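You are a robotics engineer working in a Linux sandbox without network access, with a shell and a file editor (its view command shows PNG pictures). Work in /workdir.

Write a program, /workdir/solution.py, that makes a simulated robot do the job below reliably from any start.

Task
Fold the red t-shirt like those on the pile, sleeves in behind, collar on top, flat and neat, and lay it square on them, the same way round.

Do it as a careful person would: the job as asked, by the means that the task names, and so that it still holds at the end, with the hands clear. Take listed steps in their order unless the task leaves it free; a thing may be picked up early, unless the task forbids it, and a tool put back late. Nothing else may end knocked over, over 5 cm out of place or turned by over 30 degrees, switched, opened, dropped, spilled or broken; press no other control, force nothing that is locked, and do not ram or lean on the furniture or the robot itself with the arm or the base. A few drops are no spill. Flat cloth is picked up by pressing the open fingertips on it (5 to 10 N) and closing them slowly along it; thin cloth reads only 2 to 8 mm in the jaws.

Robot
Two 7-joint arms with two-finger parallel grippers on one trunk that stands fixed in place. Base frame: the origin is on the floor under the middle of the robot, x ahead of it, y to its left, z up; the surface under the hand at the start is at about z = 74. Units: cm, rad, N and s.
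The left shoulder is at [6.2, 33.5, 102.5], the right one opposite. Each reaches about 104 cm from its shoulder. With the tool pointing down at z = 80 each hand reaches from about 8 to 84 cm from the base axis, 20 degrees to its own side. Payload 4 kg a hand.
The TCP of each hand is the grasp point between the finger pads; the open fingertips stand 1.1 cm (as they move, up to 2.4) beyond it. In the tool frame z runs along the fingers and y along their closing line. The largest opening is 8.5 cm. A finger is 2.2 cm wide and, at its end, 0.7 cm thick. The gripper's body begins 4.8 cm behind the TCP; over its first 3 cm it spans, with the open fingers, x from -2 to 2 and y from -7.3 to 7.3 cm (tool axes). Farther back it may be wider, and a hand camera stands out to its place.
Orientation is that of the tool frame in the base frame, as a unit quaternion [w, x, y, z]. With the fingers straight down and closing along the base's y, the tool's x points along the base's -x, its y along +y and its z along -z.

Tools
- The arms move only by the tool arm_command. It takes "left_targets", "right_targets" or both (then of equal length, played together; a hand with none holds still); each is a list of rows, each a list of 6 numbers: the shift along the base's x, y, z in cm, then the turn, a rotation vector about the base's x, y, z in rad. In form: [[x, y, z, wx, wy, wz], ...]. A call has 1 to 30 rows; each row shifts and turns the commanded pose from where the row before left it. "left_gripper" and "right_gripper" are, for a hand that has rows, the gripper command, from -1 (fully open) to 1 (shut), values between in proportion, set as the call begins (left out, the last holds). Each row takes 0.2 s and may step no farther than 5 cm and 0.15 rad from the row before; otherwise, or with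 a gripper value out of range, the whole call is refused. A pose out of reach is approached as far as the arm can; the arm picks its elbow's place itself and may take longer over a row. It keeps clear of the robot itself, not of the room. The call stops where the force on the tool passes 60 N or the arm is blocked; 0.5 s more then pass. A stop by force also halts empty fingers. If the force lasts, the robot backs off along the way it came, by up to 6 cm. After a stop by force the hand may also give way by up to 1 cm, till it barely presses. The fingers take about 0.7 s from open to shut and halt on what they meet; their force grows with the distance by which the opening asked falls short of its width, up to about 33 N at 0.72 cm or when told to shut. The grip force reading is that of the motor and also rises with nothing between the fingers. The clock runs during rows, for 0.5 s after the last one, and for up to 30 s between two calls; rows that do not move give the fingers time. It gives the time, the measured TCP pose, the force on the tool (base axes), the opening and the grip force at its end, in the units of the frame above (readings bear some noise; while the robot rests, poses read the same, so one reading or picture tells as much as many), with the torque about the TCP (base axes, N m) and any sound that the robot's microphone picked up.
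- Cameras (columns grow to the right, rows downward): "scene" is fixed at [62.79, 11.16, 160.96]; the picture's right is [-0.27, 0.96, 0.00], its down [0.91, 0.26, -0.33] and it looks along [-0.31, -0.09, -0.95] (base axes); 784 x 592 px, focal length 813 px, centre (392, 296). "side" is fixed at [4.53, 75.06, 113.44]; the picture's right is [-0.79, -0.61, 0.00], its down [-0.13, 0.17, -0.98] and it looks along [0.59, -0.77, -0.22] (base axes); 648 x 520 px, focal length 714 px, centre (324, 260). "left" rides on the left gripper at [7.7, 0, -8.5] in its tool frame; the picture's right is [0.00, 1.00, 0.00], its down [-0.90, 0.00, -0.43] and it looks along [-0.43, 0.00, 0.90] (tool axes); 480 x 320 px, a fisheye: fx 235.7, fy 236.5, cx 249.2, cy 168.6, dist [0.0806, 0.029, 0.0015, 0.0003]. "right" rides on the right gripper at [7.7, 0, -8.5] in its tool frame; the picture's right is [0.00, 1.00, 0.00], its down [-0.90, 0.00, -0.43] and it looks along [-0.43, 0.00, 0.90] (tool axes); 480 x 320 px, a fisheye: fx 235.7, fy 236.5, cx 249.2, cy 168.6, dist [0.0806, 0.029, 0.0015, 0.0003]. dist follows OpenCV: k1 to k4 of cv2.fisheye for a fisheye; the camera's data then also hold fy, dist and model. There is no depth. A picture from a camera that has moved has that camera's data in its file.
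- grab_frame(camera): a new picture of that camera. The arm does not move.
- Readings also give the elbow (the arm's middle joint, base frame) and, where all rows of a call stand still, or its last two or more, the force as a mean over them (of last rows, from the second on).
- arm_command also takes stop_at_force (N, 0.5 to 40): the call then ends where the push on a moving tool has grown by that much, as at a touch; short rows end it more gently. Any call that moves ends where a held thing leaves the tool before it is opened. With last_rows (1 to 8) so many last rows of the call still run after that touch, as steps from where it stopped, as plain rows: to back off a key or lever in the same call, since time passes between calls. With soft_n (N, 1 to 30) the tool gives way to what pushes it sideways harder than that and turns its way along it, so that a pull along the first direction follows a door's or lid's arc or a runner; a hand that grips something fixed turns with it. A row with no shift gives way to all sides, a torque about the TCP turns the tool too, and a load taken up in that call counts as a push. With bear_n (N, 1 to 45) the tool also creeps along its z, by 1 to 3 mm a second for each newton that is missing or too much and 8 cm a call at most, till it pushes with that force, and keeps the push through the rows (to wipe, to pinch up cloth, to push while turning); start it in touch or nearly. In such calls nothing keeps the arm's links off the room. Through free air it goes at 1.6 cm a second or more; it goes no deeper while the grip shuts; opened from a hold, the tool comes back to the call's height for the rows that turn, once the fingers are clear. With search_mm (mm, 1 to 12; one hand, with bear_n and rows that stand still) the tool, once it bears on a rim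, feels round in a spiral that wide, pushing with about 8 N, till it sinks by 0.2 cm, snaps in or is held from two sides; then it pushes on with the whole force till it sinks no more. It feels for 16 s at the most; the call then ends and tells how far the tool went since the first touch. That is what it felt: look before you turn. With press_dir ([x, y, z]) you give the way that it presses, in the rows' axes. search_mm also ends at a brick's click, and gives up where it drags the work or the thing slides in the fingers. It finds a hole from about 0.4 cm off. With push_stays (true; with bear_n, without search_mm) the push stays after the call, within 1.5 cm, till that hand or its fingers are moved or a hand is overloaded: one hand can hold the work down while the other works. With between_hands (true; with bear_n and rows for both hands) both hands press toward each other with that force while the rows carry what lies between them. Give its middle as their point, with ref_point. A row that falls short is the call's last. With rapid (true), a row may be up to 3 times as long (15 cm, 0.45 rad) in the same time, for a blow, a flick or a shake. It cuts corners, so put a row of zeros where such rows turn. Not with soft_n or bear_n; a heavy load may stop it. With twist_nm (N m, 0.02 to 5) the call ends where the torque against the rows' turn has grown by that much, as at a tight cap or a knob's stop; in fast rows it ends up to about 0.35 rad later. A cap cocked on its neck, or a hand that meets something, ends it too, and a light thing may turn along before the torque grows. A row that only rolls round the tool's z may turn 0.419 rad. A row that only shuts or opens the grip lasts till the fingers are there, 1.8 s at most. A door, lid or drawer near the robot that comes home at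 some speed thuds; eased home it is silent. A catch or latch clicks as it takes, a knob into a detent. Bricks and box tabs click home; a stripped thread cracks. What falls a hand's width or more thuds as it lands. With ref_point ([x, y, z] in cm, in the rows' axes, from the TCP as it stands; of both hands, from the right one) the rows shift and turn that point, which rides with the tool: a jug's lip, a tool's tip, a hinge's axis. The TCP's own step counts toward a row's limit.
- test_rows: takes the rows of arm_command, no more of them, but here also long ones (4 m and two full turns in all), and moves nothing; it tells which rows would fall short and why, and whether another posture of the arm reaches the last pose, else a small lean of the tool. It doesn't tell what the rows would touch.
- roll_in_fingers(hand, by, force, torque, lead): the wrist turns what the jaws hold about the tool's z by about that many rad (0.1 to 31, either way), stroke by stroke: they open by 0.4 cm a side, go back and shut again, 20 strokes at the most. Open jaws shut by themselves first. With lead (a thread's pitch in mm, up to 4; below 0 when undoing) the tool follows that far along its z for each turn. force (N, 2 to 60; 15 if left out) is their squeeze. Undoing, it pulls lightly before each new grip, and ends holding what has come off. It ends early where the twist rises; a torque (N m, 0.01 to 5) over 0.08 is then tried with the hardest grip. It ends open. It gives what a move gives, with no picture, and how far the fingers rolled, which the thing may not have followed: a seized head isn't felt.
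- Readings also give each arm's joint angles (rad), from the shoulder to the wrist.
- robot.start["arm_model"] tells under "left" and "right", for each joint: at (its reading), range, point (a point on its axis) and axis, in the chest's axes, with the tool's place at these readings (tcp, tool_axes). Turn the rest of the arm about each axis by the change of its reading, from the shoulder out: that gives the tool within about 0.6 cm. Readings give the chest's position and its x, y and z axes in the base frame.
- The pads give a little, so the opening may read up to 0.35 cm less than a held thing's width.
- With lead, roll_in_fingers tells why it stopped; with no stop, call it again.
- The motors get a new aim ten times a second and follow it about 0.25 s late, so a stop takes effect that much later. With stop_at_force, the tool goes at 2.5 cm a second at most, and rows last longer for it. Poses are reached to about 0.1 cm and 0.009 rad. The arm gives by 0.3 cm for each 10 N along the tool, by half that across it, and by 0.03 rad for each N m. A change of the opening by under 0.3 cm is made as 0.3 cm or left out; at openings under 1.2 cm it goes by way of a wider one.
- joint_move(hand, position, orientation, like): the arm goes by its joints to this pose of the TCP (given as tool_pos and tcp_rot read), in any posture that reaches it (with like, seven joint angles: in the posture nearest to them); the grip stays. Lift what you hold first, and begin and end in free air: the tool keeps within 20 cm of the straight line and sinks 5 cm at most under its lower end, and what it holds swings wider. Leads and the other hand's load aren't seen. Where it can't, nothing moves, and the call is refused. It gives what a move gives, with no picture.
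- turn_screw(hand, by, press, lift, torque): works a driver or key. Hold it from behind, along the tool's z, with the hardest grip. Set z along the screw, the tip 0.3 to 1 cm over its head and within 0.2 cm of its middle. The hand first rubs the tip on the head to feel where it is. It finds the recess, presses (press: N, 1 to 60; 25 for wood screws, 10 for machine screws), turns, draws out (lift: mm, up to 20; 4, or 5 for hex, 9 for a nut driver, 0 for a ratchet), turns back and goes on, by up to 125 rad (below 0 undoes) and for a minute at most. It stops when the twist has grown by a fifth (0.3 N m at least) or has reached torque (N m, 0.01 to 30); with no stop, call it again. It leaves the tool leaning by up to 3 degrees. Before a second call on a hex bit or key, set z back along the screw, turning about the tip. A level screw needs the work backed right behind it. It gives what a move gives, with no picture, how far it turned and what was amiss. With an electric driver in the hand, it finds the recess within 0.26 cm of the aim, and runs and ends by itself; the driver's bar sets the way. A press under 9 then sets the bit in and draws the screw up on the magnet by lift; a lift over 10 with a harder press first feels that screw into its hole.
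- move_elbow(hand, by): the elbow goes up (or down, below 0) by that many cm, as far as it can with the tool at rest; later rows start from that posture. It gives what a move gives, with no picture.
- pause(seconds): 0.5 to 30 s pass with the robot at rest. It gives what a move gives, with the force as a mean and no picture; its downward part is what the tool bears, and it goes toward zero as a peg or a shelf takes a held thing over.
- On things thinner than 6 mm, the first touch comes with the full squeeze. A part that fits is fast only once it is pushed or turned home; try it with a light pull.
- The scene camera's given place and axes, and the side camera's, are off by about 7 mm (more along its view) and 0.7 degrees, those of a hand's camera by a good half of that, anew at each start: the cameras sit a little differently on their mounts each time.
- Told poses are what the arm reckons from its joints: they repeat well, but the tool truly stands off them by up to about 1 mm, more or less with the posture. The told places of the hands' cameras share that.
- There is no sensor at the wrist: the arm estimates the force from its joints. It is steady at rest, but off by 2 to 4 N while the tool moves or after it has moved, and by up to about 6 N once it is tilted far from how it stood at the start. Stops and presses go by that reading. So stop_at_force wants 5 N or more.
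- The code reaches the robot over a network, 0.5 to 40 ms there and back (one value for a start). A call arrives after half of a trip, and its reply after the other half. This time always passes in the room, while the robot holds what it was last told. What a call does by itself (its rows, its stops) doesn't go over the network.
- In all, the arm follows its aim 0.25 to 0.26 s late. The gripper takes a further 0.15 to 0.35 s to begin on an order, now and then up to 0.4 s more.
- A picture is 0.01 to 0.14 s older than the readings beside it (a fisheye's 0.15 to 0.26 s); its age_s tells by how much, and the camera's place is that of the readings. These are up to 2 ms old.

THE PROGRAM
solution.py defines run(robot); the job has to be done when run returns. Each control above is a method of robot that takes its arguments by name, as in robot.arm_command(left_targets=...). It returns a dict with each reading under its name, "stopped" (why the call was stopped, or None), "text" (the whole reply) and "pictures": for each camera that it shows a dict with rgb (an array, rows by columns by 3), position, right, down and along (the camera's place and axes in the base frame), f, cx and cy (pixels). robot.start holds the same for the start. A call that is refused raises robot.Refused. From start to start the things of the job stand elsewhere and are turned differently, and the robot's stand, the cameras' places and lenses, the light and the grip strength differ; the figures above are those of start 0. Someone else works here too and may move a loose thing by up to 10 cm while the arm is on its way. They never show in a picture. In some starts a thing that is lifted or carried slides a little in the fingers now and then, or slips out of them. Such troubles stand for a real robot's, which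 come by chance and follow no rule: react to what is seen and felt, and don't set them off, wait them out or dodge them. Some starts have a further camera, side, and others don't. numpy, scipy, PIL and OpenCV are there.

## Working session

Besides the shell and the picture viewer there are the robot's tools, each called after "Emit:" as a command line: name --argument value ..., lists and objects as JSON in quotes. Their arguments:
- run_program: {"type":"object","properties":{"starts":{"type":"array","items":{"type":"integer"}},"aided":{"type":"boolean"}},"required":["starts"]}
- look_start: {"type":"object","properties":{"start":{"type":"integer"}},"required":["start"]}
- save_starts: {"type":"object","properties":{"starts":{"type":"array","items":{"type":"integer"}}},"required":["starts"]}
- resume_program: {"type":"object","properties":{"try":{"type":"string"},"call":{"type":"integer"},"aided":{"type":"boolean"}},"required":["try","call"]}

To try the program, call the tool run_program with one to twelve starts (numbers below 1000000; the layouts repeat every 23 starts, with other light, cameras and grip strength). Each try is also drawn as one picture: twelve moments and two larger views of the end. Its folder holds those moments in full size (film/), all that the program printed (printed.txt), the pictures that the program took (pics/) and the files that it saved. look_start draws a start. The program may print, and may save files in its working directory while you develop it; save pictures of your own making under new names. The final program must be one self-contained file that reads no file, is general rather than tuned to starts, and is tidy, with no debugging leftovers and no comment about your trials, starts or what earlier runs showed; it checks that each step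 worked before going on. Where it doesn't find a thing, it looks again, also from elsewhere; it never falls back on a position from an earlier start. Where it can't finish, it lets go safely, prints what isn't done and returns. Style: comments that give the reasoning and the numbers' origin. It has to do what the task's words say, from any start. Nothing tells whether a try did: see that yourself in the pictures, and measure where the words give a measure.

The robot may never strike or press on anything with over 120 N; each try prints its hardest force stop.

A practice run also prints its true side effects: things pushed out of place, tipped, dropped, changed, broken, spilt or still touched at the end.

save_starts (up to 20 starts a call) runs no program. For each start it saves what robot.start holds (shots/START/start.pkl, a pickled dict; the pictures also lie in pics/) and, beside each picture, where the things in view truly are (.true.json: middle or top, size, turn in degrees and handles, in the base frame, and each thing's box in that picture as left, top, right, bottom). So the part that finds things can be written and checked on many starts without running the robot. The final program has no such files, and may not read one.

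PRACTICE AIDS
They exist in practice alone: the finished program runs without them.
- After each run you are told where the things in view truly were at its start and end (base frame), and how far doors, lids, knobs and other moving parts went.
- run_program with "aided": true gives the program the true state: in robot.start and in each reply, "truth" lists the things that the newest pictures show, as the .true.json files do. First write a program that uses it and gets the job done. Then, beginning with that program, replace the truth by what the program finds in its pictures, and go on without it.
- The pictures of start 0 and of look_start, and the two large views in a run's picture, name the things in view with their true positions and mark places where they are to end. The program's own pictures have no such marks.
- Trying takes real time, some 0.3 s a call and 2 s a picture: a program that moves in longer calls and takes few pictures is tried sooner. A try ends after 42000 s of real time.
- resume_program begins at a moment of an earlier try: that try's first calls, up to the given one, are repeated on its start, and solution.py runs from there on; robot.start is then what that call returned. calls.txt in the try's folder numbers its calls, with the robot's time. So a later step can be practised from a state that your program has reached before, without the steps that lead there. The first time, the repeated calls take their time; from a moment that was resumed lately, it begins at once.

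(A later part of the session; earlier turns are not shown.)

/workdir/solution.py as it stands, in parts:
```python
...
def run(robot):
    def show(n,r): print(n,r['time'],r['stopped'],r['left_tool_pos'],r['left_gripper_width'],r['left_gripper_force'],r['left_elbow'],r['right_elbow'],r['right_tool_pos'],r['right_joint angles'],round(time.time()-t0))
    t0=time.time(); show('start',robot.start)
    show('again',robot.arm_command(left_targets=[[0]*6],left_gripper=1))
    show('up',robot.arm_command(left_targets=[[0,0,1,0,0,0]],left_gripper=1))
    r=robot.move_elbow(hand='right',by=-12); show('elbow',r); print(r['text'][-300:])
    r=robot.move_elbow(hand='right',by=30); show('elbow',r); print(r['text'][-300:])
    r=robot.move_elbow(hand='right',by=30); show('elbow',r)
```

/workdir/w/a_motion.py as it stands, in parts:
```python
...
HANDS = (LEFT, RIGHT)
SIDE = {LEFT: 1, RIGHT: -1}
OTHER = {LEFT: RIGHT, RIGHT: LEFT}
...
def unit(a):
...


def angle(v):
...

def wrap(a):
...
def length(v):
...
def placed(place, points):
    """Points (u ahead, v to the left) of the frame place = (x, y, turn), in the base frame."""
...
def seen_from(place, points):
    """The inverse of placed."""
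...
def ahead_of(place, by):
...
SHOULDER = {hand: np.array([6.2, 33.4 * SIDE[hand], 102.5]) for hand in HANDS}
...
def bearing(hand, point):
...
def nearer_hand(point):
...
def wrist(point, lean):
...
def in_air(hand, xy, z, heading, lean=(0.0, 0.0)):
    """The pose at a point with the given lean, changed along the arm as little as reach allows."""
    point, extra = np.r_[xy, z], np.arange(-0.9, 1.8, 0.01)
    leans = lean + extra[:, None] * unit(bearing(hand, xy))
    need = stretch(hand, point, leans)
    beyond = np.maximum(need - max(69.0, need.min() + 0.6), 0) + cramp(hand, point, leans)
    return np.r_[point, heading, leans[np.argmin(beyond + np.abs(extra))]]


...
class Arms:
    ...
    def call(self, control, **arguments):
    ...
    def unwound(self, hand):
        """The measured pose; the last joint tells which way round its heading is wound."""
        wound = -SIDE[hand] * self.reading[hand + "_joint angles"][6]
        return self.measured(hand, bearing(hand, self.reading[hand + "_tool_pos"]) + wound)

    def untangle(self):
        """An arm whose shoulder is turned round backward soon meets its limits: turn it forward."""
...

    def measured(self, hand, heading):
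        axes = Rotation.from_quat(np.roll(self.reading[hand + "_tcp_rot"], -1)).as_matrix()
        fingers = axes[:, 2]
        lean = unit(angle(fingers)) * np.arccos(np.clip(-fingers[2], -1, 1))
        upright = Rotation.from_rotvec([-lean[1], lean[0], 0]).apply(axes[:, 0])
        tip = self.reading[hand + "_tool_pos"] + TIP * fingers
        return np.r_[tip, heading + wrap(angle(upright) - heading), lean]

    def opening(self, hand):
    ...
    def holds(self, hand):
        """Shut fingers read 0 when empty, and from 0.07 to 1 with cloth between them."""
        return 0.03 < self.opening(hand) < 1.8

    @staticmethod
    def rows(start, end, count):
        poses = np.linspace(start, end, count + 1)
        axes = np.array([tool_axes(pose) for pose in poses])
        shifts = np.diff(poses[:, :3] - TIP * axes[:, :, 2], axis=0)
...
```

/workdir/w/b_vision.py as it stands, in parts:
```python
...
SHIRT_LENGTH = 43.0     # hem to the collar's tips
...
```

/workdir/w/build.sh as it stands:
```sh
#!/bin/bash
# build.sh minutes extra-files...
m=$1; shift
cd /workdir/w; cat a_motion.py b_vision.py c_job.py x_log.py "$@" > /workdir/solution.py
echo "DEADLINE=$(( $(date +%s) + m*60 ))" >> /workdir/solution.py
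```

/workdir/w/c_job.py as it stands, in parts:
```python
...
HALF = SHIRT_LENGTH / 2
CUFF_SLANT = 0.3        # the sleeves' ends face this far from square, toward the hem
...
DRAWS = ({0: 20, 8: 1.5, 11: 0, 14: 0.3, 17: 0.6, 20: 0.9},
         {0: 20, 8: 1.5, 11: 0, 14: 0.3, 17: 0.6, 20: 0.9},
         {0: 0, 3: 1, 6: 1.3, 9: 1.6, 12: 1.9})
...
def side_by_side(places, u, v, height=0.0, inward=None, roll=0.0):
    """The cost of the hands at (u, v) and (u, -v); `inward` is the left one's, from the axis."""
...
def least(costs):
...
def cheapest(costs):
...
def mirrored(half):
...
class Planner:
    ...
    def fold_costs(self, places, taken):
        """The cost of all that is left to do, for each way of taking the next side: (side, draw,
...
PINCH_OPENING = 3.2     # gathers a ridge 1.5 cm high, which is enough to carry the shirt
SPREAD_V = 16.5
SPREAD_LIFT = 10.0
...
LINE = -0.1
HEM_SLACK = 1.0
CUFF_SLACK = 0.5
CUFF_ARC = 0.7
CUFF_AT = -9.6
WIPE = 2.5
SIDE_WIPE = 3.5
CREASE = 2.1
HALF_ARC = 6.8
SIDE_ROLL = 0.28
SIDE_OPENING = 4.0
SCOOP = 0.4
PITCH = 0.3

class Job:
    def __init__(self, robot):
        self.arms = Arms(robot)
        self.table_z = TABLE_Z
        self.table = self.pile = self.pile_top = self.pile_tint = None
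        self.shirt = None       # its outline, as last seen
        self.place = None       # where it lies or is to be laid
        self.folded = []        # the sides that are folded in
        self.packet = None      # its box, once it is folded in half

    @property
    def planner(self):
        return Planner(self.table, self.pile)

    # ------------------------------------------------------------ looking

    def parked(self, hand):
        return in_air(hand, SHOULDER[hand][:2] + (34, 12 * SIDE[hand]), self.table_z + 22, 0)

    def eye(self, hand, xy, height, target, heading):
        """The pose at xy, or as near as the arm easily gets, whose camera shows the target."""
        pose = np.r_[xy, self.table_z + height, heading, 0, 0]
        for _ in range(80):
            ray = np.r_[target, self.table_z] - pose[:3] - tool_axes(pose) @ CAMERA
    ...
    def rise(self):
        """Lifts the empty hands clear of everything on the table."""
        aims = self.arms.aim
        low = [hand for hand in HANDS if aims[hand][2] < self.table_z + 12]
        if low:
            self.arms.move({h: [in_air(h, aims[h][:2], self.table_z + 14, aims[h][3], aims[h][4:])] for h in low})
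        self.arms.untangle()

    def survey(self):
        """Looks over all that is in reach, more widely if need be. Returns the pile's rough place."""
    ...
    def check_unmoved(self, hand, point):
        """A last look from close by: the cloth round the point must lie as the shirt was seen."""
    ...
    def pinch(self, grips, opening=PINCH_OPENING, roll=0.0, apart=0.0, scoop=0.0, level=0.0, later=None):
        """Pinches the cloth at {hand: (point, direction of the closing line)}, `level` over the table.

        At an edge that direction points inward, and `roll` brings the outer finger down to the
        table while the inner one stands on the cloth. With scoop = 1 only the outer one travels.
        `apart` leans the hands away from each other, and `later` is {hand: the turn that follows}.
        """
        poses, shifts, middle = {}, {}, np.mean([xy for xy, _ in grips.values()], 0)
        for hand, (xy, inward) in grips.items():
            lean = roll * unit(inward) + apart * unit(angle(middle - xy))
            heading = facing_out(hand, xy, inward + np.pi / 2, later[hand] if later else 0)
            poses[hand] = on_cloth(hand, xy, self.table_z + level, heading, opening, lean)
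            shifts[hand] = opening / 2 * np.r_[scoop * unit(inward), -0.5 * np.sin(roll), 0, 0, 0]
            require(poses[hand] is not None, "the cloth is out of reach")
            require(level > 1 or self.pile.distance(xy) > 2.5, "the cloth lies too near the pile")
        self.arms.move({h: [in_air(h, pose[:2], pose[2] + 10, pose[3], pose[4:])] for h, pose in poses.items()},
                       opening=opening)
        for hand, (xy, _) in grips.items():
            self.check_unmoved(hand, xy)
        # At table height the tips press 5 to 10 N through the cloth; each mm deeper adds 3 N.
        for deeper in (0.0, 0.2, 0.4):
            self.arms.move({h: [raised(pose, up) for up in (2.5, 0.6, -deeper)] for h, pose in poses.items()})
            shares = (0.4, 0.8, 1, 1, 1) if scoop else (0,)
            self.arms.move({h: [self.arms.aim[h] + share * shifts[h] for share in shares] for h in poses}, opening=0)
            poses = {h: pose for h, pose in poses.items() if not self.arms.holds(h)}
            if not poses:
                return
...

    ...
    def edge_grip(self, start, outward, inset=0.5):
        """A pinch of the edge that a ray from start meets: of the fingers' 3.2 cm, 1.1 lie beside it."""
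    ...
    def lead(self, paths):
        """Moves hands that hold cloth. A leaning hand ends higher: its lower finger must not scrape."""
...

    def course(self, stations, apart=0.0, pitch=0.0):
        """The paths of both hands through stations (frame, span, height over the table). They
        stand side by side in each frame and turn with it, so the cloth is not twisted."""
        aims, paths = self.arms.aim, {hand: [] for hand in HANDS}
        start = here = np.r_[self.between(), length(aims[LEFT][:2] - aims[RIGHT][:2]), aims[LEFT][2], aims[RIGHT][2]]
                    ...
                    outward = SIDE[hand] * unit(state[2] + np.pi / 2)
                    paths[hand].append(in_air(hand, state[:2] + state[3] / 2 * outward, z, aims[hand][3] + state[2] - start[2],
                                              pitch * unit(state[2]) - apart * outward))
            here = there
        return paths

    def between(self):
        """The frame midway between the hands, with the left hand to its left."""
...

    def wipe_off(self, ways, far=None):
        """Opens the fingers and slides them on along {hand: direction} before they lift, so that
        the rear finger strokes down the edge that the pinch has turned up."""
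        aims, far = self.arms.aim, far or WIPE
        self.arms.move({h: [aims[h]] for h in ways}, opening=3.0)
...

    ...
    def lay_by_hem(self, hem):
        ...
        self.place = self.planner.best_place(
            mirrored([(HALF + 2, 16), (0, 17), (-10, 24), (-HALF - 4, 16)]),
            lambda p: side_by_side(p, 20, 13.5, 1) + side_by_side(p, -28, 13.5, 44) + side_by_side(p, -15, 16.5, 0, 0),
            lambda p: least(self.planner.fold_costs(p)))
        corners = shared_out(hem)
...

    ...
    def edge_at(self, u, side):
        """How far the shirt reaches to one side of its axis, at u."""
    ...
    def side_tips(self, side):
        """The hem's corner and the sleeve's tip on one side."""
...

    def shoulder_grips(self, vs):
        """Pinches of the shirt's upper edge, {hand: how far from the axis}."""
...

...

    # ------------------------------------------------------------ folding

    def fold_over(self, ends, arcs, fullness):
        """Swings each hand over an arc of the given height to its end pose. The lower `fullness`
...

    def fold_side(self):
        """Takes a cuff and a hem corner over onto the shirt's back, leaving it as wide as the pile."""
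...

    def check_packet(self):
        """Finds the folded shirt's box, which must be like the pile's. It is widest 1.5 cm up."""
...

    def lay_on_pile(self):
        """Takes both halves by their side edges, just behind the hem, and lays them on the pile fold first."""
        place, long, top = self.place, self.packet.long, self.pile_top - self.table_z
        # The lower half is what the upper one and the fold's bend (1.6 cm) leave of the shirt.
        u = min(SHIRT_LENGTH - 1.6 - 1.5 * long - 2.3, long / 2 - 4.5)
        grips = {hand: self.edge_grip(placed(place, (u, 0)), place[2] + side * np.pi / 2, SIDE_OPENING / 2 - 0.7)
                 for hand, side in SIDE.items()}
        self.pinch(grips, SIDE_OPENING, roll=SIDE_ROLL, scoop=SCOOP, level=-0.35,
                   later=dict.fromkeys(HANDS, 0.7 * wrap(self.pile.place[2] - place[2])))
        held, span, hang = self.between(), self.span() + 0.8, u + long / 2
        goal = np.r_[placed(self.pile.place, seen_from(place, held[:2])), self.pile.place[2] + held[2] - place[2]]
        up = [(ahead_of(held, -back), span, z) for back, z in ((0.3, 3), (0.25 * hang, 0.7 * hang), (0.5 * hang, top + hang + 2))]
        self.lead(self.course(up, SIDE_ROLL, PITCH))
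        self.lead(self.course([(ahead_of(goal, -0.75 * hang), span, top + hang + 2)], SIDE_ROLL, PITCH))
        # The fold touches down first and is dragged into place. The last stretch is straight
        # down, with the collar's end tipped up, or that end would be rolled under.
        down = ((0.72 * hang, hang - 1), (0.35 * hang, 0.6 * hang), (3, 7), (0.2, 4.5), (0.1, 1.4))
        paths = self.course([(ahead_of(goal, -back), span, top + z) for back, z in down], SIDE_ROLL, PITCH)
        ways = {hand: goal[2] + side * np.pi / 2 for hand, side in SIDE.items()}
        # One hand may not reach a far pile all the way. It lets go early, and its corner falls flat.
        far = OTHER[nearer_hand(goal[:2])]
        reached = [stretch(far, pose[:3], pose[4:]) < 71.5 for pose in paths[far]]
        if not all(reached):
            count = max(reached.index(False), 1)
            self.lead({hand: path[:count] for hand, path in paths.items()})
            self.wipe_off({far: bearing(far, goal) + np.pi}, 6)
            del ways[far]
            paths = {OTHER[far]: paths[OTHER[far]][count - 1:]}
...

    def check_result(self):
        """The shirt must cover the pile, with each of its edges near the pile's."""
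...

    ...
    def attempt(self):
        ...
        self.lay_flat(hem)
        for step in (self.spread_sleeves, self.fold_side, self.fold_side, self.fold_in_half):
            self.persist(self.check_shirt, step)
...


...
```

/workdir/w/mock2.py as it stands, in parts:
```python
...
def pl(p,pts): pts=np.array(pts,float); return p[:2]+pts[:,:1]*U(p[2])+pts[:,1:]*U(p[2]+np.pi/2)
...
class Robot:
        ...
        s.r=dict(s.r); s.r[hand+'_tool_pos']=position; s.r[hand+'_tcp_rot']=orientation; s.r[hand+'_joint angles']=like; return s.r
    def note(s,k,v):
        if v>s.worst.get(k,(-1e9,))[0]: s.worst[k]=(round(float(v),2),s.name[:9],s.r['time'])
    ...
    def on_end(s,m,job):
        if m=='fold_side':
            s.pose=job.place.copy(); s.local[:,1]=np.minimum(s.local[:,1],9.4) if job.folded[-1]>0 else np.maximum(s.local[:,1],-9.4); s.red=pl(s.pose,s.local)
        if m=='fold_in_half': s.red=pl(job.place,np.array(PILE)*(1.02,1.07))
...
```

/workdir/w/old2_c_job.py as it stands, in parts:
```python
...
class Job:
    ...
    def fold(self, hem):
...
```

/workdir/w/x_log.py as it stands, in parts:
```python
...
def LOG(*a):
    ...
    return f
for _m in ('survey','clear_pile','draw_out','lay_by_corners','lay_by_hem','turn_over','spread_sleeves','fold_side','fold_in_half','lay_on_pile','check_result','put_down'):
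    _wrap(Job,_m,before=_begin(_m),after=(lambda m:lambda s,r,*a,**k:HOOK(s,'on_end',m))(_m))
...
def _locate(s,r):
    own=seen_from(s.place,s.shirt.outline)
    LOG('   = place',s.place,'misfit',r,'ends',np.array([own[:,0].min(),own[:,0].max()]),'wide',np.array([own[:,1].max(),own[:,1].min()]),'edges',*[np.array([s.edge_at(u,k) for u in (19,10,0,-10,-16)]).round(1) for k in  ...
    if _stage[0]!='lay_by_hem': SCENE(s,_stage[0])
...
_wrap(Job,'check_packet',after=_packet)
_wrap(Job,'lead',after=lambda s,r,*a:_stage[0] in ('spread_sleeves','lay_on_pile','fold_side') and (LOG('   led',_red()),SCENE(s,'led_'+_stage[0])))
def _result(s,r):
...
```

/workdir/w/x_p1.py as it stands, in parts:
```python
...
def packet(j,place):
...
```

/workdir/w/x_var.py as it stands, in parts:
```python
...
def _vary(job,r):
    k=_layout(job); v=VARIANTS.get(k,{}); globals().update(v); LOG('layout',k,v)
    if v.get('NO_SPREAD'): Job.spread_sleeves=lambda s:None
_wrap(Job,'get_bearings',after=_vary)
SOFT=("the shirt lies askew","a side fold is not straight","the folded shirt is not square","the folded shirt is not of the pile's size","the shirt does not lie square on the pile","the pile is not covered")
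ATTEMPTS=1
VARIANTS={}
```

```bash
cd /workdir/w; python3 - <<'E'
def sub(s,a,b):
    assert s.count(a)==1,(s.count(a),a); return s.replace(a,b)
def cut(s,a,b,new):
    i=s.index(a); j=s.index(b,i); return s[:i]+new+s[j:]
m=open('a_motion.py').read()
m=sub(m,'''    leans = lean + extra[:, None] * unit(bearing(hand, xy))
''','''    # At the very end of its reach the hand has to point along the arm.
    leans = np.clip(2 - extra / 0.6, 0, 1)[:, None] * lean + extra[:, None] * unit(bearing(hand, xy))
''')
m=sub(m,'''    def measured(self, hand, heading):''','''    def raise_elbows(self):
        """Over many moves an elbow drifts sideways, toward the other arm or a wall: bring it back up."""
        for hand in HANDS:
            pose = self.aim[hand]
            square = unit(bearing(hand, wrist(pose[:3], pose[4:])) + np.pi / 2)
            if abs((self.reading[hand + "_elbow"] - SHOULDER[hand])[:2] @ square) > 12:
                self.call(self.robot.move_elbow, hand=hand, by=30)

    def measured(self, hand, heading):''')
m=sub(m,'''        return 0.03 < self.opening(hand) < 1.8
''','''        return 0.03 < self.opening(hand) < 1.8

    def holds_firmly(self, hand):
        """Fingers that stall on under 2 mm of cloth before their force has built up lose it."""
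        return self.holds(hand) and (self.opening(hand) > 0.2 or self.reading[hand + "_gripper_force"] > 8)
''')
open('a_motion.py','w').write(m)

s=open('c_job.py').read()
s=cut(s,'SPREAD_V =','LINE = ','')
s=sub(s,'HEM_SLACK = 1.0','HEM_SLACK = 1.4')
s=sub(s,'CREASE = 2.1','CREASE = 1.8\nHALF_OPENING = 3.8\nHALF_LEVEL = -0.2\nHALF_ROLL = 0.05\nFARTHEST = 100.5')
s=sub(s,'PITCH = 0.3','PITCH = 0.2')
s=sub(s,'''        self.folded = []        # the sides that are folded in
''','''        self.taken = []         # the sides that it has been taken by, in their order
''')
s=sub(s,'''    @property
    def planner(self):''','''    @property
    def folded(self):
        return self.taken[1:]

    @property
    def planner(self):''')
s=sub(s,'(34, 12 * SIDE[hand])','(43, 12 * SIDE[hand])')
s=sub(s,'''        self.arms.untangle()
''','''        self.arms.untangle()
        self.arms.raise_elbows()
''')
s=sub(s,'''        for hand, (xy, _) in grips.items():
            self.check_unmoved(hand, xy)''','''        self.arms.raise_elbows()
        for hand, (xy, _) in grips.items():
            self.check_unmoved(hand, xy)''')
s=sub(s,'if not self.arms.holds(h)}','if not self.arms.holds_firmly(h)}')
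s=sub(s,'''    def course(self, stations, apart=0.0, pitch=0.0):''','''    def course(self, stations, leans=None):''')
s=sub(s,'''        stand side by side in each frame and turn with it, so the cloth is not twisted."""''','''        stand side by side in each frame and turn with it, so the cloth is not twisted.
        `leans` is {hand: its lean, in the frame's axes}."""''')
s=sub(s,'''                    paths[hand].append(in_air(hand, state[:2] + state[3] / 2 * outward, z, aims[hand][3] + state[2] - start[2],
                                              pitch * unit(state[2]) - apart * outward))''','''                    lean = placed((0, 0, state[2]), leans[hand] if leans else (0, 0))
                    paths[hand].append(in_air(hand, state[:2] + state[3] / 2 * outward, z, aims[hand][3] + state[2] - start[2], lean))''')
s=sub(s,'''            mirrored([(HALF + 2, 16), (0, 17), (-10, 24), (-HALF - 4, 16)]),
            lambda p: side_by_side(p, 20, 13.5, 1) + side_by_side(p, -28, 13.5, 44) + side_by_side(p, -15, 16.5, 0, 0),
            lambda p: least(self.planner.fold_costs(p)))''','''            mirrored([(HALF + 2, 16), (0, 17), (-10, 22), (-HALF - 4, 14)]),
            lambda p: side_by_side(p, 20, 13.5, 1) + side_by_side(p, -28, 13.5, 44),
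            lambda p: least(self.planner.fold_costs(p, [])))''')
s=sub(s,'''        self.folded = []
        for _ in range(4):''','''        self.taken = []
        for _ in range(4):''')
s=cut(s,'    def shoulder_grips','    # ------------------------------------------------------------ folding','')
s=cut(s,'    def fold_side(self):','    def check_packet','''    def take_side(self):
        """Takes a cuff and a hem corner and draws the shirt that way, which unrolls the other sleeve.
        From the second time on, the side in hand is then folded in."""
        side, draw, at_cuff, slant = cheapest(self.planner.fold_costs(self.place[None], self.taken))
        if not (draw or self.taken):
            self.taken.append(side)
            return
        place, at_hem, outward = self.place, OTHER[at_cuff], self.place[2] + side * np.pi / 2
        near_corner = self.side_tips(side)[0] - 2.2 * (unit(place[2]) + unit(outward))
        grips = {at_cuff: self.edge_grip(placed(place, (CUFF_AT, side * 13)), outward - side * CUFF_SLANT),
                 at_hem: self.edge_grip(near_corner, outward - side * slant, 0.5 + np.sin(2 * slant))}
        # In a fold a slanting edge comes to lie in its mirror image, and the hand has to turn with it.
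        turns = {at_cuff: 2 * side * CUFF_SLANT, at_hem: 2 * side * slant} if self.taken else dict.fromkeys(HANDS, 0)
        self.pinch(grips, roll=0.08, level=-0.05, later={hand: turn / 2 for hand, turn in turns.items()})
        if draw:
            aims = self.arms.aim
            self.lead({h: [in_air(h, aims[h][:2] + share * draw * unit(outward), aims[h][2] + 1.5, aims[h][3], aims[h][4:])
                           for share in (0, 0.5, 1)] for h in HANDS})
            self.place = np.r_[place[:2] + draw * unit(outward), place[2]]
        if self.taken:
            # What the inner finger stood on goes to its mirror image.
            held = {hand: seen_from(place, xy + PINCH_OPENING / 2 * unit(inward)) for hand, (xy, inward) in grips.items()}
            self.fold_side(side, held, turns)
        self.wipe_off({hand: inward + (turns[hand] if self.taken else np.pi) for hand, (_, inward) in grips.items()},
                      SIDE_WIPE if self.taken else WIPE)
        self.taken.append(side)

    def fold_side(self, side, held, turns):
        """Lays the points (u, v) in hand over onto the shirt's back, leaving it as wide as the pile."""
        line, ends, arcs = self.pile.wide / 2 + LINE, {}, {}
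        for hand, (u, v) in held.items():
            # The fold's bend uses up a little cloth. The second sleeve comes to lie on the first one.
            slack, height = (HEM_SLACK, 1.4) if u > 0 else (CUFF_SLACK, 2.0 if self.folded else 1.3)
            target = placed(self.place, (u, side * (2 * line + slack) - v))
            # The wrist turns 3 rad either way at most.
            heading = np.clip(self.arms.aim[hand][3] + turns[hand], bearing(hand, target) - 2.75, bearing(hand, target) + 2.75)
            ends[hand] = in_air(hand, target, self.table_z + height, heading)
            arcs[hand] = 0.6 + CUFF_ARC * (abs(v) - line)
        self.fold_over(ends, arcs, 0.8)

    def fold_in_half(self):
        """Lays the shoulders on the hem, leaving the shirt as long as the pile."""
        place, crease, ends = self.place, self.pile.long + CREASE - HALF, {}
        grips = {hand: self.edge_grip(placed(place, (-10, side * (self.edge_at(-16, side) - 1.6))), place[2] + np.pi, 0.7)
                 for hand, side in SIDE.items()}
        # Where the halves will be taken, their side edges have to lie on each other.
        upper, lower = ((self.edge_at(u, 1) - self.edge_at(u, -1)) / 2 for u in (-12, 16))
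        # The hands are only 15 cm apart: they lean away from each other, and turn their cameras outward if they can.
        self.pinch(grips, HALF_OPENING, roll=HALF_ROLL, apart=0.2, level=HALF_LEVEL, later={hand: -1.6 * side for hand, side in SIDE.items()})
        for hand, (xy, _) in grips.items():
            pose, u = self.arms.aim[hand], seen_from(place, xy)[0]
            end = placed(np.r_[pose[:2], place[2]], (2 * (crease - u) - HALF_OPENING / 2, np.clip(lower - upper, -1, 1)))
            ends[hand] = in_air(hand, end, self.table_z + 2.4, pose[3], -0.2 * SIDE[hand] * unit(place[2] + np.pi / 2))
        self.fold_over(ends, dict.fromkeys(HANDS, HALF_ARC), 0.5)
        self.wipe_off(dict.fromkeys(HANDS, place[2]), WIPE)
        self.place = ahead_of(place, crease + self.pile.long / 2)

''')
s=sub(s,'def wipe_off(self, ways, far=None):','def wipe_off(self, ways, far):')
s=sub(s,'aims, far = self.arms.aim, far or WIPE','aims = self.arms.aim')
s=cut(s,'    def lay_on_pile(self):','    def check_result','''    def lay_on_pile(self):
        """Takes both halves by their side edges, just behind the hem, and lays them on the pile fold first."""
        place, long, top, target = self.place, self.packet.long, self.pile_top - self.table_z, self.pile.place
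        far = OTHER[nearer_hand(target[:2])]
        # The lower half is what the upper one and the fold's bend (1.3 cm) leave of the shirt.
        us = np.arange(SHIRT_LENGTH - self.pile.long - CREASE - 1.3 - 2.8 - long / 2, -1, -0.25)
        # For a pile at the end of one arm's reach, the hands take hold nearer to the fold.
        arms = placed(target, [(u, SIDE[far] * (self.packet.wide / 2 - 1.5)) for u in us]) - SHOULDER[far][:2]
        best = np.argmin(np.maximum(length(arms), FARTHEST))
        target = target - np.r_[np.clip(length(arms[best]) - FARTHEST, 0, 1) * unit(angle(arms[best])), 0]
        grips = {hand: self.edge_grip(placed(place, (us[best], 0)), place[2] + side * np.pi / 2, SIDE_OPENING / 2 - 0.7)
                 for hand, side in SIDE.items()}
        self.pinch(grips, SIDE_OPENING, roll=SIDE_ROLL, scoop=SCOOP, level=-0.35,
                   later=dict.fromkeys(HANDS, 0.7 * wrap(target[2] - place[2])))
        held, span, hang = self.between(), self.span() + 0.8, us[best] + long / 2
        goal = np.r_[placed(target, seen_from(place, held[:2])), target[2] + held[2] - place[2]]
        leans = {hand: seen_from(held * (0, 0, 1), self.arms.aim[hand][4:]) + (PITCH, 0) for hand in HANDS}
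        up = [(ahead_of(held, -back), span, z) for back, z in ((0.3, 3), (0.25 * hang, 0.7 * hang), (0.5 * hang, top + hang + 2))]
        self.lead(self.course(up, leans))
        self.lead(self.course([(ahead_of(goal, -0.75 * hang), span, top + hang + 2)], leans))
        # The fold touches down first and is dragged into place. The last stretch is straight
        # down, with the collar's end tipped up, or that end would be rolled under.
        down = ((0.72 * hang, hang - 1), (0.35 * hang, 0.6 * hang), (3, 7), (0.2, 4.5), (0.1, 1.4))
        self.lead(self.course([(ahead_of(goal, -back), span, top + z) for back, z in down], leans))
        self.wipe_off({hand: goal[2] + side * np.pi / 2 for hand, side in SIDE.items()}, WIPE)

''')
s=sub(s,'(self.spread_sleeves, self.fold_side, self.fold_side, self.fold_in_half)','[self.take_side] * len(DRAWS) + [self.fold_in_half]')
open('c_job.py','w').write(s)

x=open('x_log.py').read()
x=sub(x,"'spread_sleeves','fold_side','fold_in_half'","'take_side','fold_in_half'")
x=sub(x,"('spread_sleeves','lay_on_pile','fold_side')","('lay_on_pile','take_side','fold_in_half')")
x=sub(x,"""J{np.round(r[h+'_joint angles'],1).tolist()}\"""","""J{np.round(r[h+'_joint angles'],1).tolist()} E{np.round(r[h+'_elbow']).astype(int).tolist()}\"""")
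x=sub(x,"    def arm_command(s,**a):","""    def move_elbow(s,**a):
        r=s.r.move_elbow(**a); h=a['hand']; LOG('move_elbow',h,r['time'],r['stopped'],r[h+'_tool_pos'],r[h+'_elbow'],r[h+'_joint angles']); s.t=r['time']; return r
    def arm_command(s,**a):""")
x=sub(x,"(19,10,0,-10,-16)","(19,10,0,-5,-10,-16)")
open('x_log.py','w').write(x)
x=open('x_var.py').read()
x=sub(x,"    if v.get('NO_SPREAD'): Job.spread_sleeves=lambda s:None\n","")
open('x_var.py','w').write(x)
x=open('mock2.py').read()
x=sub(x,"        if m=='fold_side':\n","        if m=='take_side': s.pose=job.place.copy(); s.red=pl(s.pose,s.local)\n        if m=='take_side' and job.folded:\n")
x=sub(x,"    def note(s,k,v):","    def move_elbow(s,hand,by): return s.r\n    def note(s,k,v):")
open('mock2.py','w').write(x)
E
echo "VARIANTS={}" > x_b8.py; ./build.sh 200 x_var.py x_b8.py; sed -i 's/^ATTEMPTS=1/ATTEMPTS=1/' ../solution.py; (timeout 550 python3 mock2.py 13 2 19 3 > /tmp/m1.txt 2>&1 & timeout 550 python3 mock2.py 1 12 22 4 > /tmp/m2.txt 2>&1; wait); cat /tmp/m1.txt /tmp/m2.txt | cut -c1-700
```

```text
Done: the red shirt lies folded on the pile.
13 st 8 aw 71 stretch=71.01@draw_out -near=-33.15@lay_on_pi j6=1.9@put_down -low=-4.48@take_side -gap=-11.84@fold_in_h -sing=-37.52@take_side outside=42.47@put_down j7=2.62@lay_by_co [68.0,-34.0,0.8] cost 0.07 1.0 0.0 [66.0,-34.0,1.0] cost 0.32 1.0 [68.0,-30.0,1.0] cost 5.21 1.96 40.62 (1,11,'right',0.4) 42.44 (-1,8,'right',0.8) 33.89 (1,0,'right',0) 8.61
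Done: the red shirt lies folded on the pile.
2 st 8 aw 73 stretch=70.92@lay_by_co -near=-33.73@lay_by_he j6=1.92@lay_by_he -low=-5.99@lay_on_pi -gap=-12.64@take_side -sing=-37.54@lay_by_co outside=-7.42@put_down j7=2.18@lay_by_co [58.0,-10.0,0.0] cost 0.0 0.0 0.0 [56.0,-14.0,0.0] cost 0.0 0.0 [62.0,-4.0,0.5] cost 0.0 0.0 0.64 (1,17,'right',0) 0.76 (-1,11,'right',0) 0.16 (1,0,'right',0) 0.16
Done: the red shirt lies folded on the pile.
19 st 8 aw 76 stretch=70.97@take_side -near=-29.79@take_side j6=1.87@draw_out -low=-4.49@take_side outside=2.55@survey -gap=-13.02@fold_in_h -sing=-37.33@take_side j7=2.69@take_side [60.0,38.0,0.0] cost 0.21 0.64 0.0 [62.0,34.0,-0.1] cost 0.07 1.0 [64.0,42.0,-1.0] cost 1.0 7.84 45.12 (-1,14,'left',0.8) 46.51 (1,8,'left',0.8) 41.98 (-1,0,'left',0) 26.1
Done: the red shirt lies folded on the pile.
3 st 8 aw 73 stretch=70.84@lay_on_pi -near=-33.16@lay_on_pi j6=1.95@lay_by_he -low=-5.85@lay_on_pi -gap=-12.43@take_side -sing=-37.67@lay_by_co outside=-11.68@lay_by_co j7=2.05@lay_on_pi [66.0,4.0,0.0] cost 0.0 0.0 0.0 [56.0,8.0,0.0] cost 0.0 0.0 [58.0,8.0,0.5] cost 0.1 0.0 0.59 (1,11,'right',0) 0.7 (-1,11,'right',0) 0.68 (1,0,'right',0) 0.37
Done: the red shirt lies folded on the pile.
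1 st 8 aw 75 stretch=70.95@take_side -near=-32.81@take_side j6=1.84@survey -low=-5.28@lay_on_pi -gap=-11.51@fold_in_h -sing=-36.88@take_side outside=-2.16@lay_by_he j7=2.5@lay_on_pi [60.0,32.0,0.0] cost 0.0 0.16 0.0 [60.0,26.0,0.0] cost 0.0 0.16 [66.0,36.0,-1.0] cost 0.0 4.0 19.7 (-1,17,'left',0.8) 20.47 (1,11,'left',0.8) 15.75 (-1,0,'left',0) 6.25
Done: the red shirt lies folded on the pile.
12 st 8 aw 74 stretch=71.01@lay_by_co -near=-34.48@lay_by_co j6=1.95@lay_by_he -low=-5.99@lay_on_pi -gap=-12.49@take_side -sing=-37.54@lay_by_co outside=2.26@survey j7=2.22@lay_by_co [54.0,-14.0,0.0] cost 0.0 0.0 0.0 [56.0,-14.0,0.0] cost 0.0 0.0 [58.0,2.0,-0.5] cost 0.0 0.0 0.0 (-1,11,'left',0) 0.04 (1,11,'left',0) 0.04 (-1,0,'left',0) 0.04
Done: the red shirt lies folded on the pile.
22 st 8 aw 73 stretch=70.96@lay_by_he -near=-38.95@lay_on_pi j6=1.95@lay_by_he -low=-1.75@fold_in_h -gap=-10.52@take_side -sing=-38.8@survey outside=-6.63@take_side j7=2.5@lay_on_pi [66.0,6.0,0.0] cost 0.0 0.0 0.0 [64.0,2.0,0.0] cost 0.0 0.0 [70.0,6.0,0.7] cost 3.04 1.96 8.79 (1,17,'right',0) 9.34 (-1,11,'right',0) 8.57 (1,0,'right',0) 8.4
Done: the red shirt lies folded on the pile.
4 st 8 aw 75 stretch=70.97@lay_on_pi -near=-36.18@take_side j6=1.87@put_down -low=-5.81@lay_on_pi -gap=-12.47@fold_in_h -sing=-37.64@take_side outside=-11.05@lay_by_he j7=2.17@lay_on_pi [60.0,16.0,0.0] cost 0.0 0.0 0.0 [60.0,14.0,0.0] cost 0.0 0.0 [66.0,28.0,-0.9] cost 0.0 0.64 10.97 (-1,17,'left',0) 10.93 (1,11,'left',0.8) 10.03 (-1,0,'left',0) 0.83
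```

```bash
cd /workdir/w; cat > x_b8.py <<'E'
_B=dict(SIDE_OPENING=4.6,SCOOP=0.6); _C=dict(SIDE_OPENING=4.2,SCOOP=0.8)
VARIANTS={19:_B,2:_B,3:_B,11:dict(_B,CUFF_ARC=0.55),22:_C,4:_C,10:dict(_C,CUFF_ARC=0.55),16:dict(_C,CUFF_AT=-12.0),0:dict(CUFF_AT=-12.0)}
E
./build.sh 220 x_var.py x_b8.py; for f in a_motion b_vision c_job; do cp $f.py old5_$f.py; done
```

```text
(no output)
```

Emit:
run_program --starts '[46,47,48,49,50,56,57,58,59,62,65,68]' --aided true

```text
start 46: the simulator could not run this start; take another

start 47: the program ran to its end; ended at 366 s after 192 calls; force stops 0; side effects: none; picture: runs/019_start47/film.png
truly, at the start (base frame, cm): red t-shirt middle [65.7, 30.4, 76.6], its own corners (two of the hem, then the upper outer ends) [[67.6, 30.2, 74.1], [62.9, 34.9, 74.1], [59.8, 37.9, 74.5], [74.0, 25.0, 74.1]], the middle of its top edge [62.8, 41.5, 74.1], 24% lying open; folded teal t-shirt middle [66.9, -8.0, 77.1], turned -75.0 degrees; folded grey t-shirt middle [67.9, -6.8, 75.0], turned -77.0 degrees
truly, at the end (base frame, cm): red t-shirt middle [62.0, -4.9, 79.3], its own corners (two of the hem, then the upper outer ends) [[69.3, -2.0, 80.8], [70.8, 3.8, 74.4], [67.7, -4.7, 80.5], [48.6, -4.2, 74.3]], the middle of its top edge [68.6, -17.0, 78.8], 32% lying open
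Done: the red shirt lies folded on the pile.

start 48: the program ran to its end; ended at 377 s after 192 calls; force stops 0; side effects: none; picture: runs/019_start48/film.png
truly, at the start (base frame, cm): red t-shirt middle [62.7, -6.2, 76.6], its own corners (two of the hem, then the upper outer ends) [[64.2, -7.4, 74.1], [62.9, -0.8, 74.1], [62.1, 3.3, 74.5], [66.5, -15.3, 74.1]], the middle of its top edge [66.6, 4.7, 74.1], 24% lying open; folded teal t-shirt middle [67.1, -50.0, 77.1], turned -123.0 degrees; folded grey t-shirt middle [68.0, -49.8, 75.0], turned -125.0 degrees
truly, at the end (base frame, cm): red t-shirt middle [67.0, -49.3, 79.5], its own corners (two of the hem, then the upper outer ends) [[75.7, -49.4, 79.3], [69.1, -58.6, 79.1], [72.8, -47.1, 81.3], [71.0, -49.7, 80.0]], the middle of its top edge [75.9, -54.5, 78.3], 30% lying open; folded teal t-shirt middle [67.1, -50.0, 77.1], turned -123.0 degrees; folded grey t-shirt middle [67.9, -49.8, 75.0], turned -125.0 degrees
Done: the red shirt lies folded on the pile.

start 49: the program ran to its end; ended at 359 s after 190 calls; force stops 0; side effects: none; picture: runs/019_start49/film.png
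truly, at the start (base frame, cm): red t-shirt middle [51.0, -0.8, 76.6], its own corners (two of the hem, then the upper outer ends) [[52.8, -1.4, 74.1], [49.3, 4.3, 74.1], [47.1, 7.8, 74.5], [57.8, -8.0, 74.1]], the middle of its top edge [50.8, 10.7, 74.1], 24% lying open; folded teal t-shirt middle [47.5, -30.7, 77.1], turned -92.0 degrees; folded grey t-shirt middle [48.5, -30.6, 75.0], turned -95.0 degrees
truly, at the end (base frame, cm): red t-shirt middle [46.7, -30.8, 79.5], its own corners (two of the hem, then the upper outer ends) [[53.7, -26.9, 79.0], [53.6, -31.1, 78.8], [50.5, -24.0, 79.6], [49.7, -36.8, 79.1]], the middle of its top edge [58.1, -30.3, 78.3], 26% lying open; folded teal t-shirt middle [47.5, -30.7, 77.1], turned -92.0 degrees; folded grey t-shirt middle [48.5, -30.6, 75.0], turned -95.0 degrees
Done: the red shirt lies folded on the pile.

start 50: the simulator could not run this start; take another

start 56: the simulator could not run this start; take another

start 57: the simulator could not run this start; take another

start 58: the program ran to its end; ended at 357 s after 190 calls; force stops 0; side effects: none; picture: runs/019_start58/film.png
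truly, at the start (base frame, cm): red t-shirt middle [52.0, -15.5, 76.6], its own corners (two of the hem, then the upper outer ends) [[53.9, -15.5, 74.1], [48.6, -11.4, 74.1], [45.2, -8.8, 74.5], [60.8, -19.9, 74.1]], the middle of its top edge [47.7, -4.8, 74.1], 24% lying open; folded teal t-shirt middle [56.6, -53.2, 77.1], turned -112.0 degrees; folded grey t-shirt middle [57.5, -52.8, 75.0], turned -115.0 degrees
truly, at the end (base frame, cm): red t-shirt middle [56.1, -53.3, 79.4], its own corners (two of the hem, then the upper outer ends) [[64.5, -53.8, 79.1], [62.3, -58.9, 78.9], [58.1, -51.2, 78.6], [55.9, -55.6, 79.1]], the middle of its top edge [66.3, -57.7, 78.3], 29% lying open; folded teal t-shirt middle [56.6, -53.2, 77.1], turned -112.0 degrees; folded grey t-shirt middle [57.5, -52.8, 75.0], turned -115.0 degrees
Done: the red shirt lies folded on the pile.

start 59: the program ran to its end; ended at 376 s after 188 calls; force stops 0; side effects: none; picture: runs/019_start59/film.png
truly, at the start (base frame, cm): red t-shirt middle [67.9, -39.7, 76.6], its own corners (two of the hem, then the upper outer ends) [[68.9, -41.3, 74.1], [69.9, -34.7, 74.1], [70.4, -30.5, 74.5], [68.4, -49.6, 74.1]], the middle of its top edge [75.1, -30.7, 74.1], 24% lying open
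truly, at the end (base frame, cm): red t-shirt middle [48.5, -60.2, 79.8], its own corners (two of the hem, then the upper outer ends) [[54.8, -64.1, 78.9], [50.1, -66.3, 78.3], [53.9, -56.7, 79.4], [50.2, -62.3, 80.8]], the middle of its top edge [54.8, -65.5, 78.3], 22% lying open; folded teal t-shirt middle [48.9, -61.2, 77.1], turned -134.0 degrees; folded grey t-shirt middle [49.9, -61.6, 75.0], turned -137.0 degrees
Done: the red shirt lies folded on the pile.

start 62: the program ran to its end; ended at 82 s after 51 calls; force stops 0; side effects: none; picture: runs/019_start62/film.png
truly, at the start (base frame, cm): red t-shirt middle [48.8, -16.9, 76.6], its own corners (two of the hem, then the upper outer ends) [[50.7, -17.4, 74.1], [46.6, -12.1, 74.1], [44.0, -8.7, 74.5], [56.3, -23.4, 74.1]], the middle of its top edge [47.4, -5.5, 74.1], 24% lying open; folded teal t-shirt middle [54.8, -57.4, 77.1], turned -62.0 degrees; folded grey t-shirt middle [55.4, -57.0, 75.0], turned -64.0 degrees
truly, at the end (base frame, cm): red t-shirt middle [51.5, -16.5, 76.5], its own corners (two of the hem, then the upper outer ends) [[52.9, -26.1, 75.1], [47.0, -9.4, 74.1], [50.4, -6.2, 74.1], [57.7, -19.6, 76.0]], the middle of its top edge [56.1, -11.5, 75.3], 21% lying open; folded teal t-shirt middle [54.8, -57.4, 77.1], turned -62.0 degrees; folded grey t-shirt middle [55.4, -57.0, 75.0], turned -64.0 degrees
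Not done yet: out of reach
Giving up: the red shirt does not lie folded neatly on the pile.

start 65: the program ran to its end; ended at 354 s after 192 calls; force stops 0; side effects: none; picture: runs/019_start65/film.png
truly, at the start (base frame, cm): red t-shirt middle [63.6, 45.0, 76.6], its own corners (two of the hem, then the upper outer ends) [[65.2, 43.8, 74.1], [63.5, 50.3, 74.1], [62.4, 54.4, 74.5], [67.9, 36.0, 74.1]], the middle of its top edge [66.8, 56.0, 74.1], 24% lying open; folded teal t-shirt middle [68.7, -0.6, 77.1], turned -58.0 degrees; folded grey t-shirt middle [69.3, -0.1, 75.0], turned -61.0 degrees
truly, at the end (base frame, cm): red t-shirt middle [66.5, -2.4, 80.2], its own corners (two of the hem, then the upper outer ends) [[72.8, 5.8, 78.7], [64.7, 6.6, 78.3], [67.6, -10.4, 78.2], [67.3, -3.1, 78.3]], the middle of its top edge [76.6, 2.7, 78.3], 26% lying open
Done: the red shirt lies folded on the pile.

start 68: the program ran to its end; ended at 315 s after 166 calls; force stops 0; side effects: none; picture: runs/019_start68/film.png
truly, at the start (base frame, cm): red t-shirt middle [68.4, -6.9, 76.6], its own corners (two of the hem, then the upper outer ends) [[70.0, -7.9, 74.1], [67.9, -1.6, 74.1], [66.5, 2.4, 74.5], [73.3, -15.5, 74.1]], the middle of its top edge [70.7, 4.3, 74.1], 24% lying open
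truly, at the end (base frame, cm): red t-shirt middle [75.2, 28.8, 75.2], its own corners (two of the hem, then the upper outer ends) [[76.8, 36.7, 74.9], [82.8, 31.5, 74.9], [73.6, 36.2, 75.9], [77.7, 28.7, 74.5]], the middle of its top edge [83.4, 38.0, 74.2], 30% lying open; folded teal t-shirt middle [76.6, -31.4, 77.1], turned -88.0 degrees; folded grey t-shirt middle [77.6, -31.0, 75.0], turned -91.0 degrees
Not done yet: the cloth is out of reach
Giving up: the red shirt does not lie folded neatly on the pile.
```

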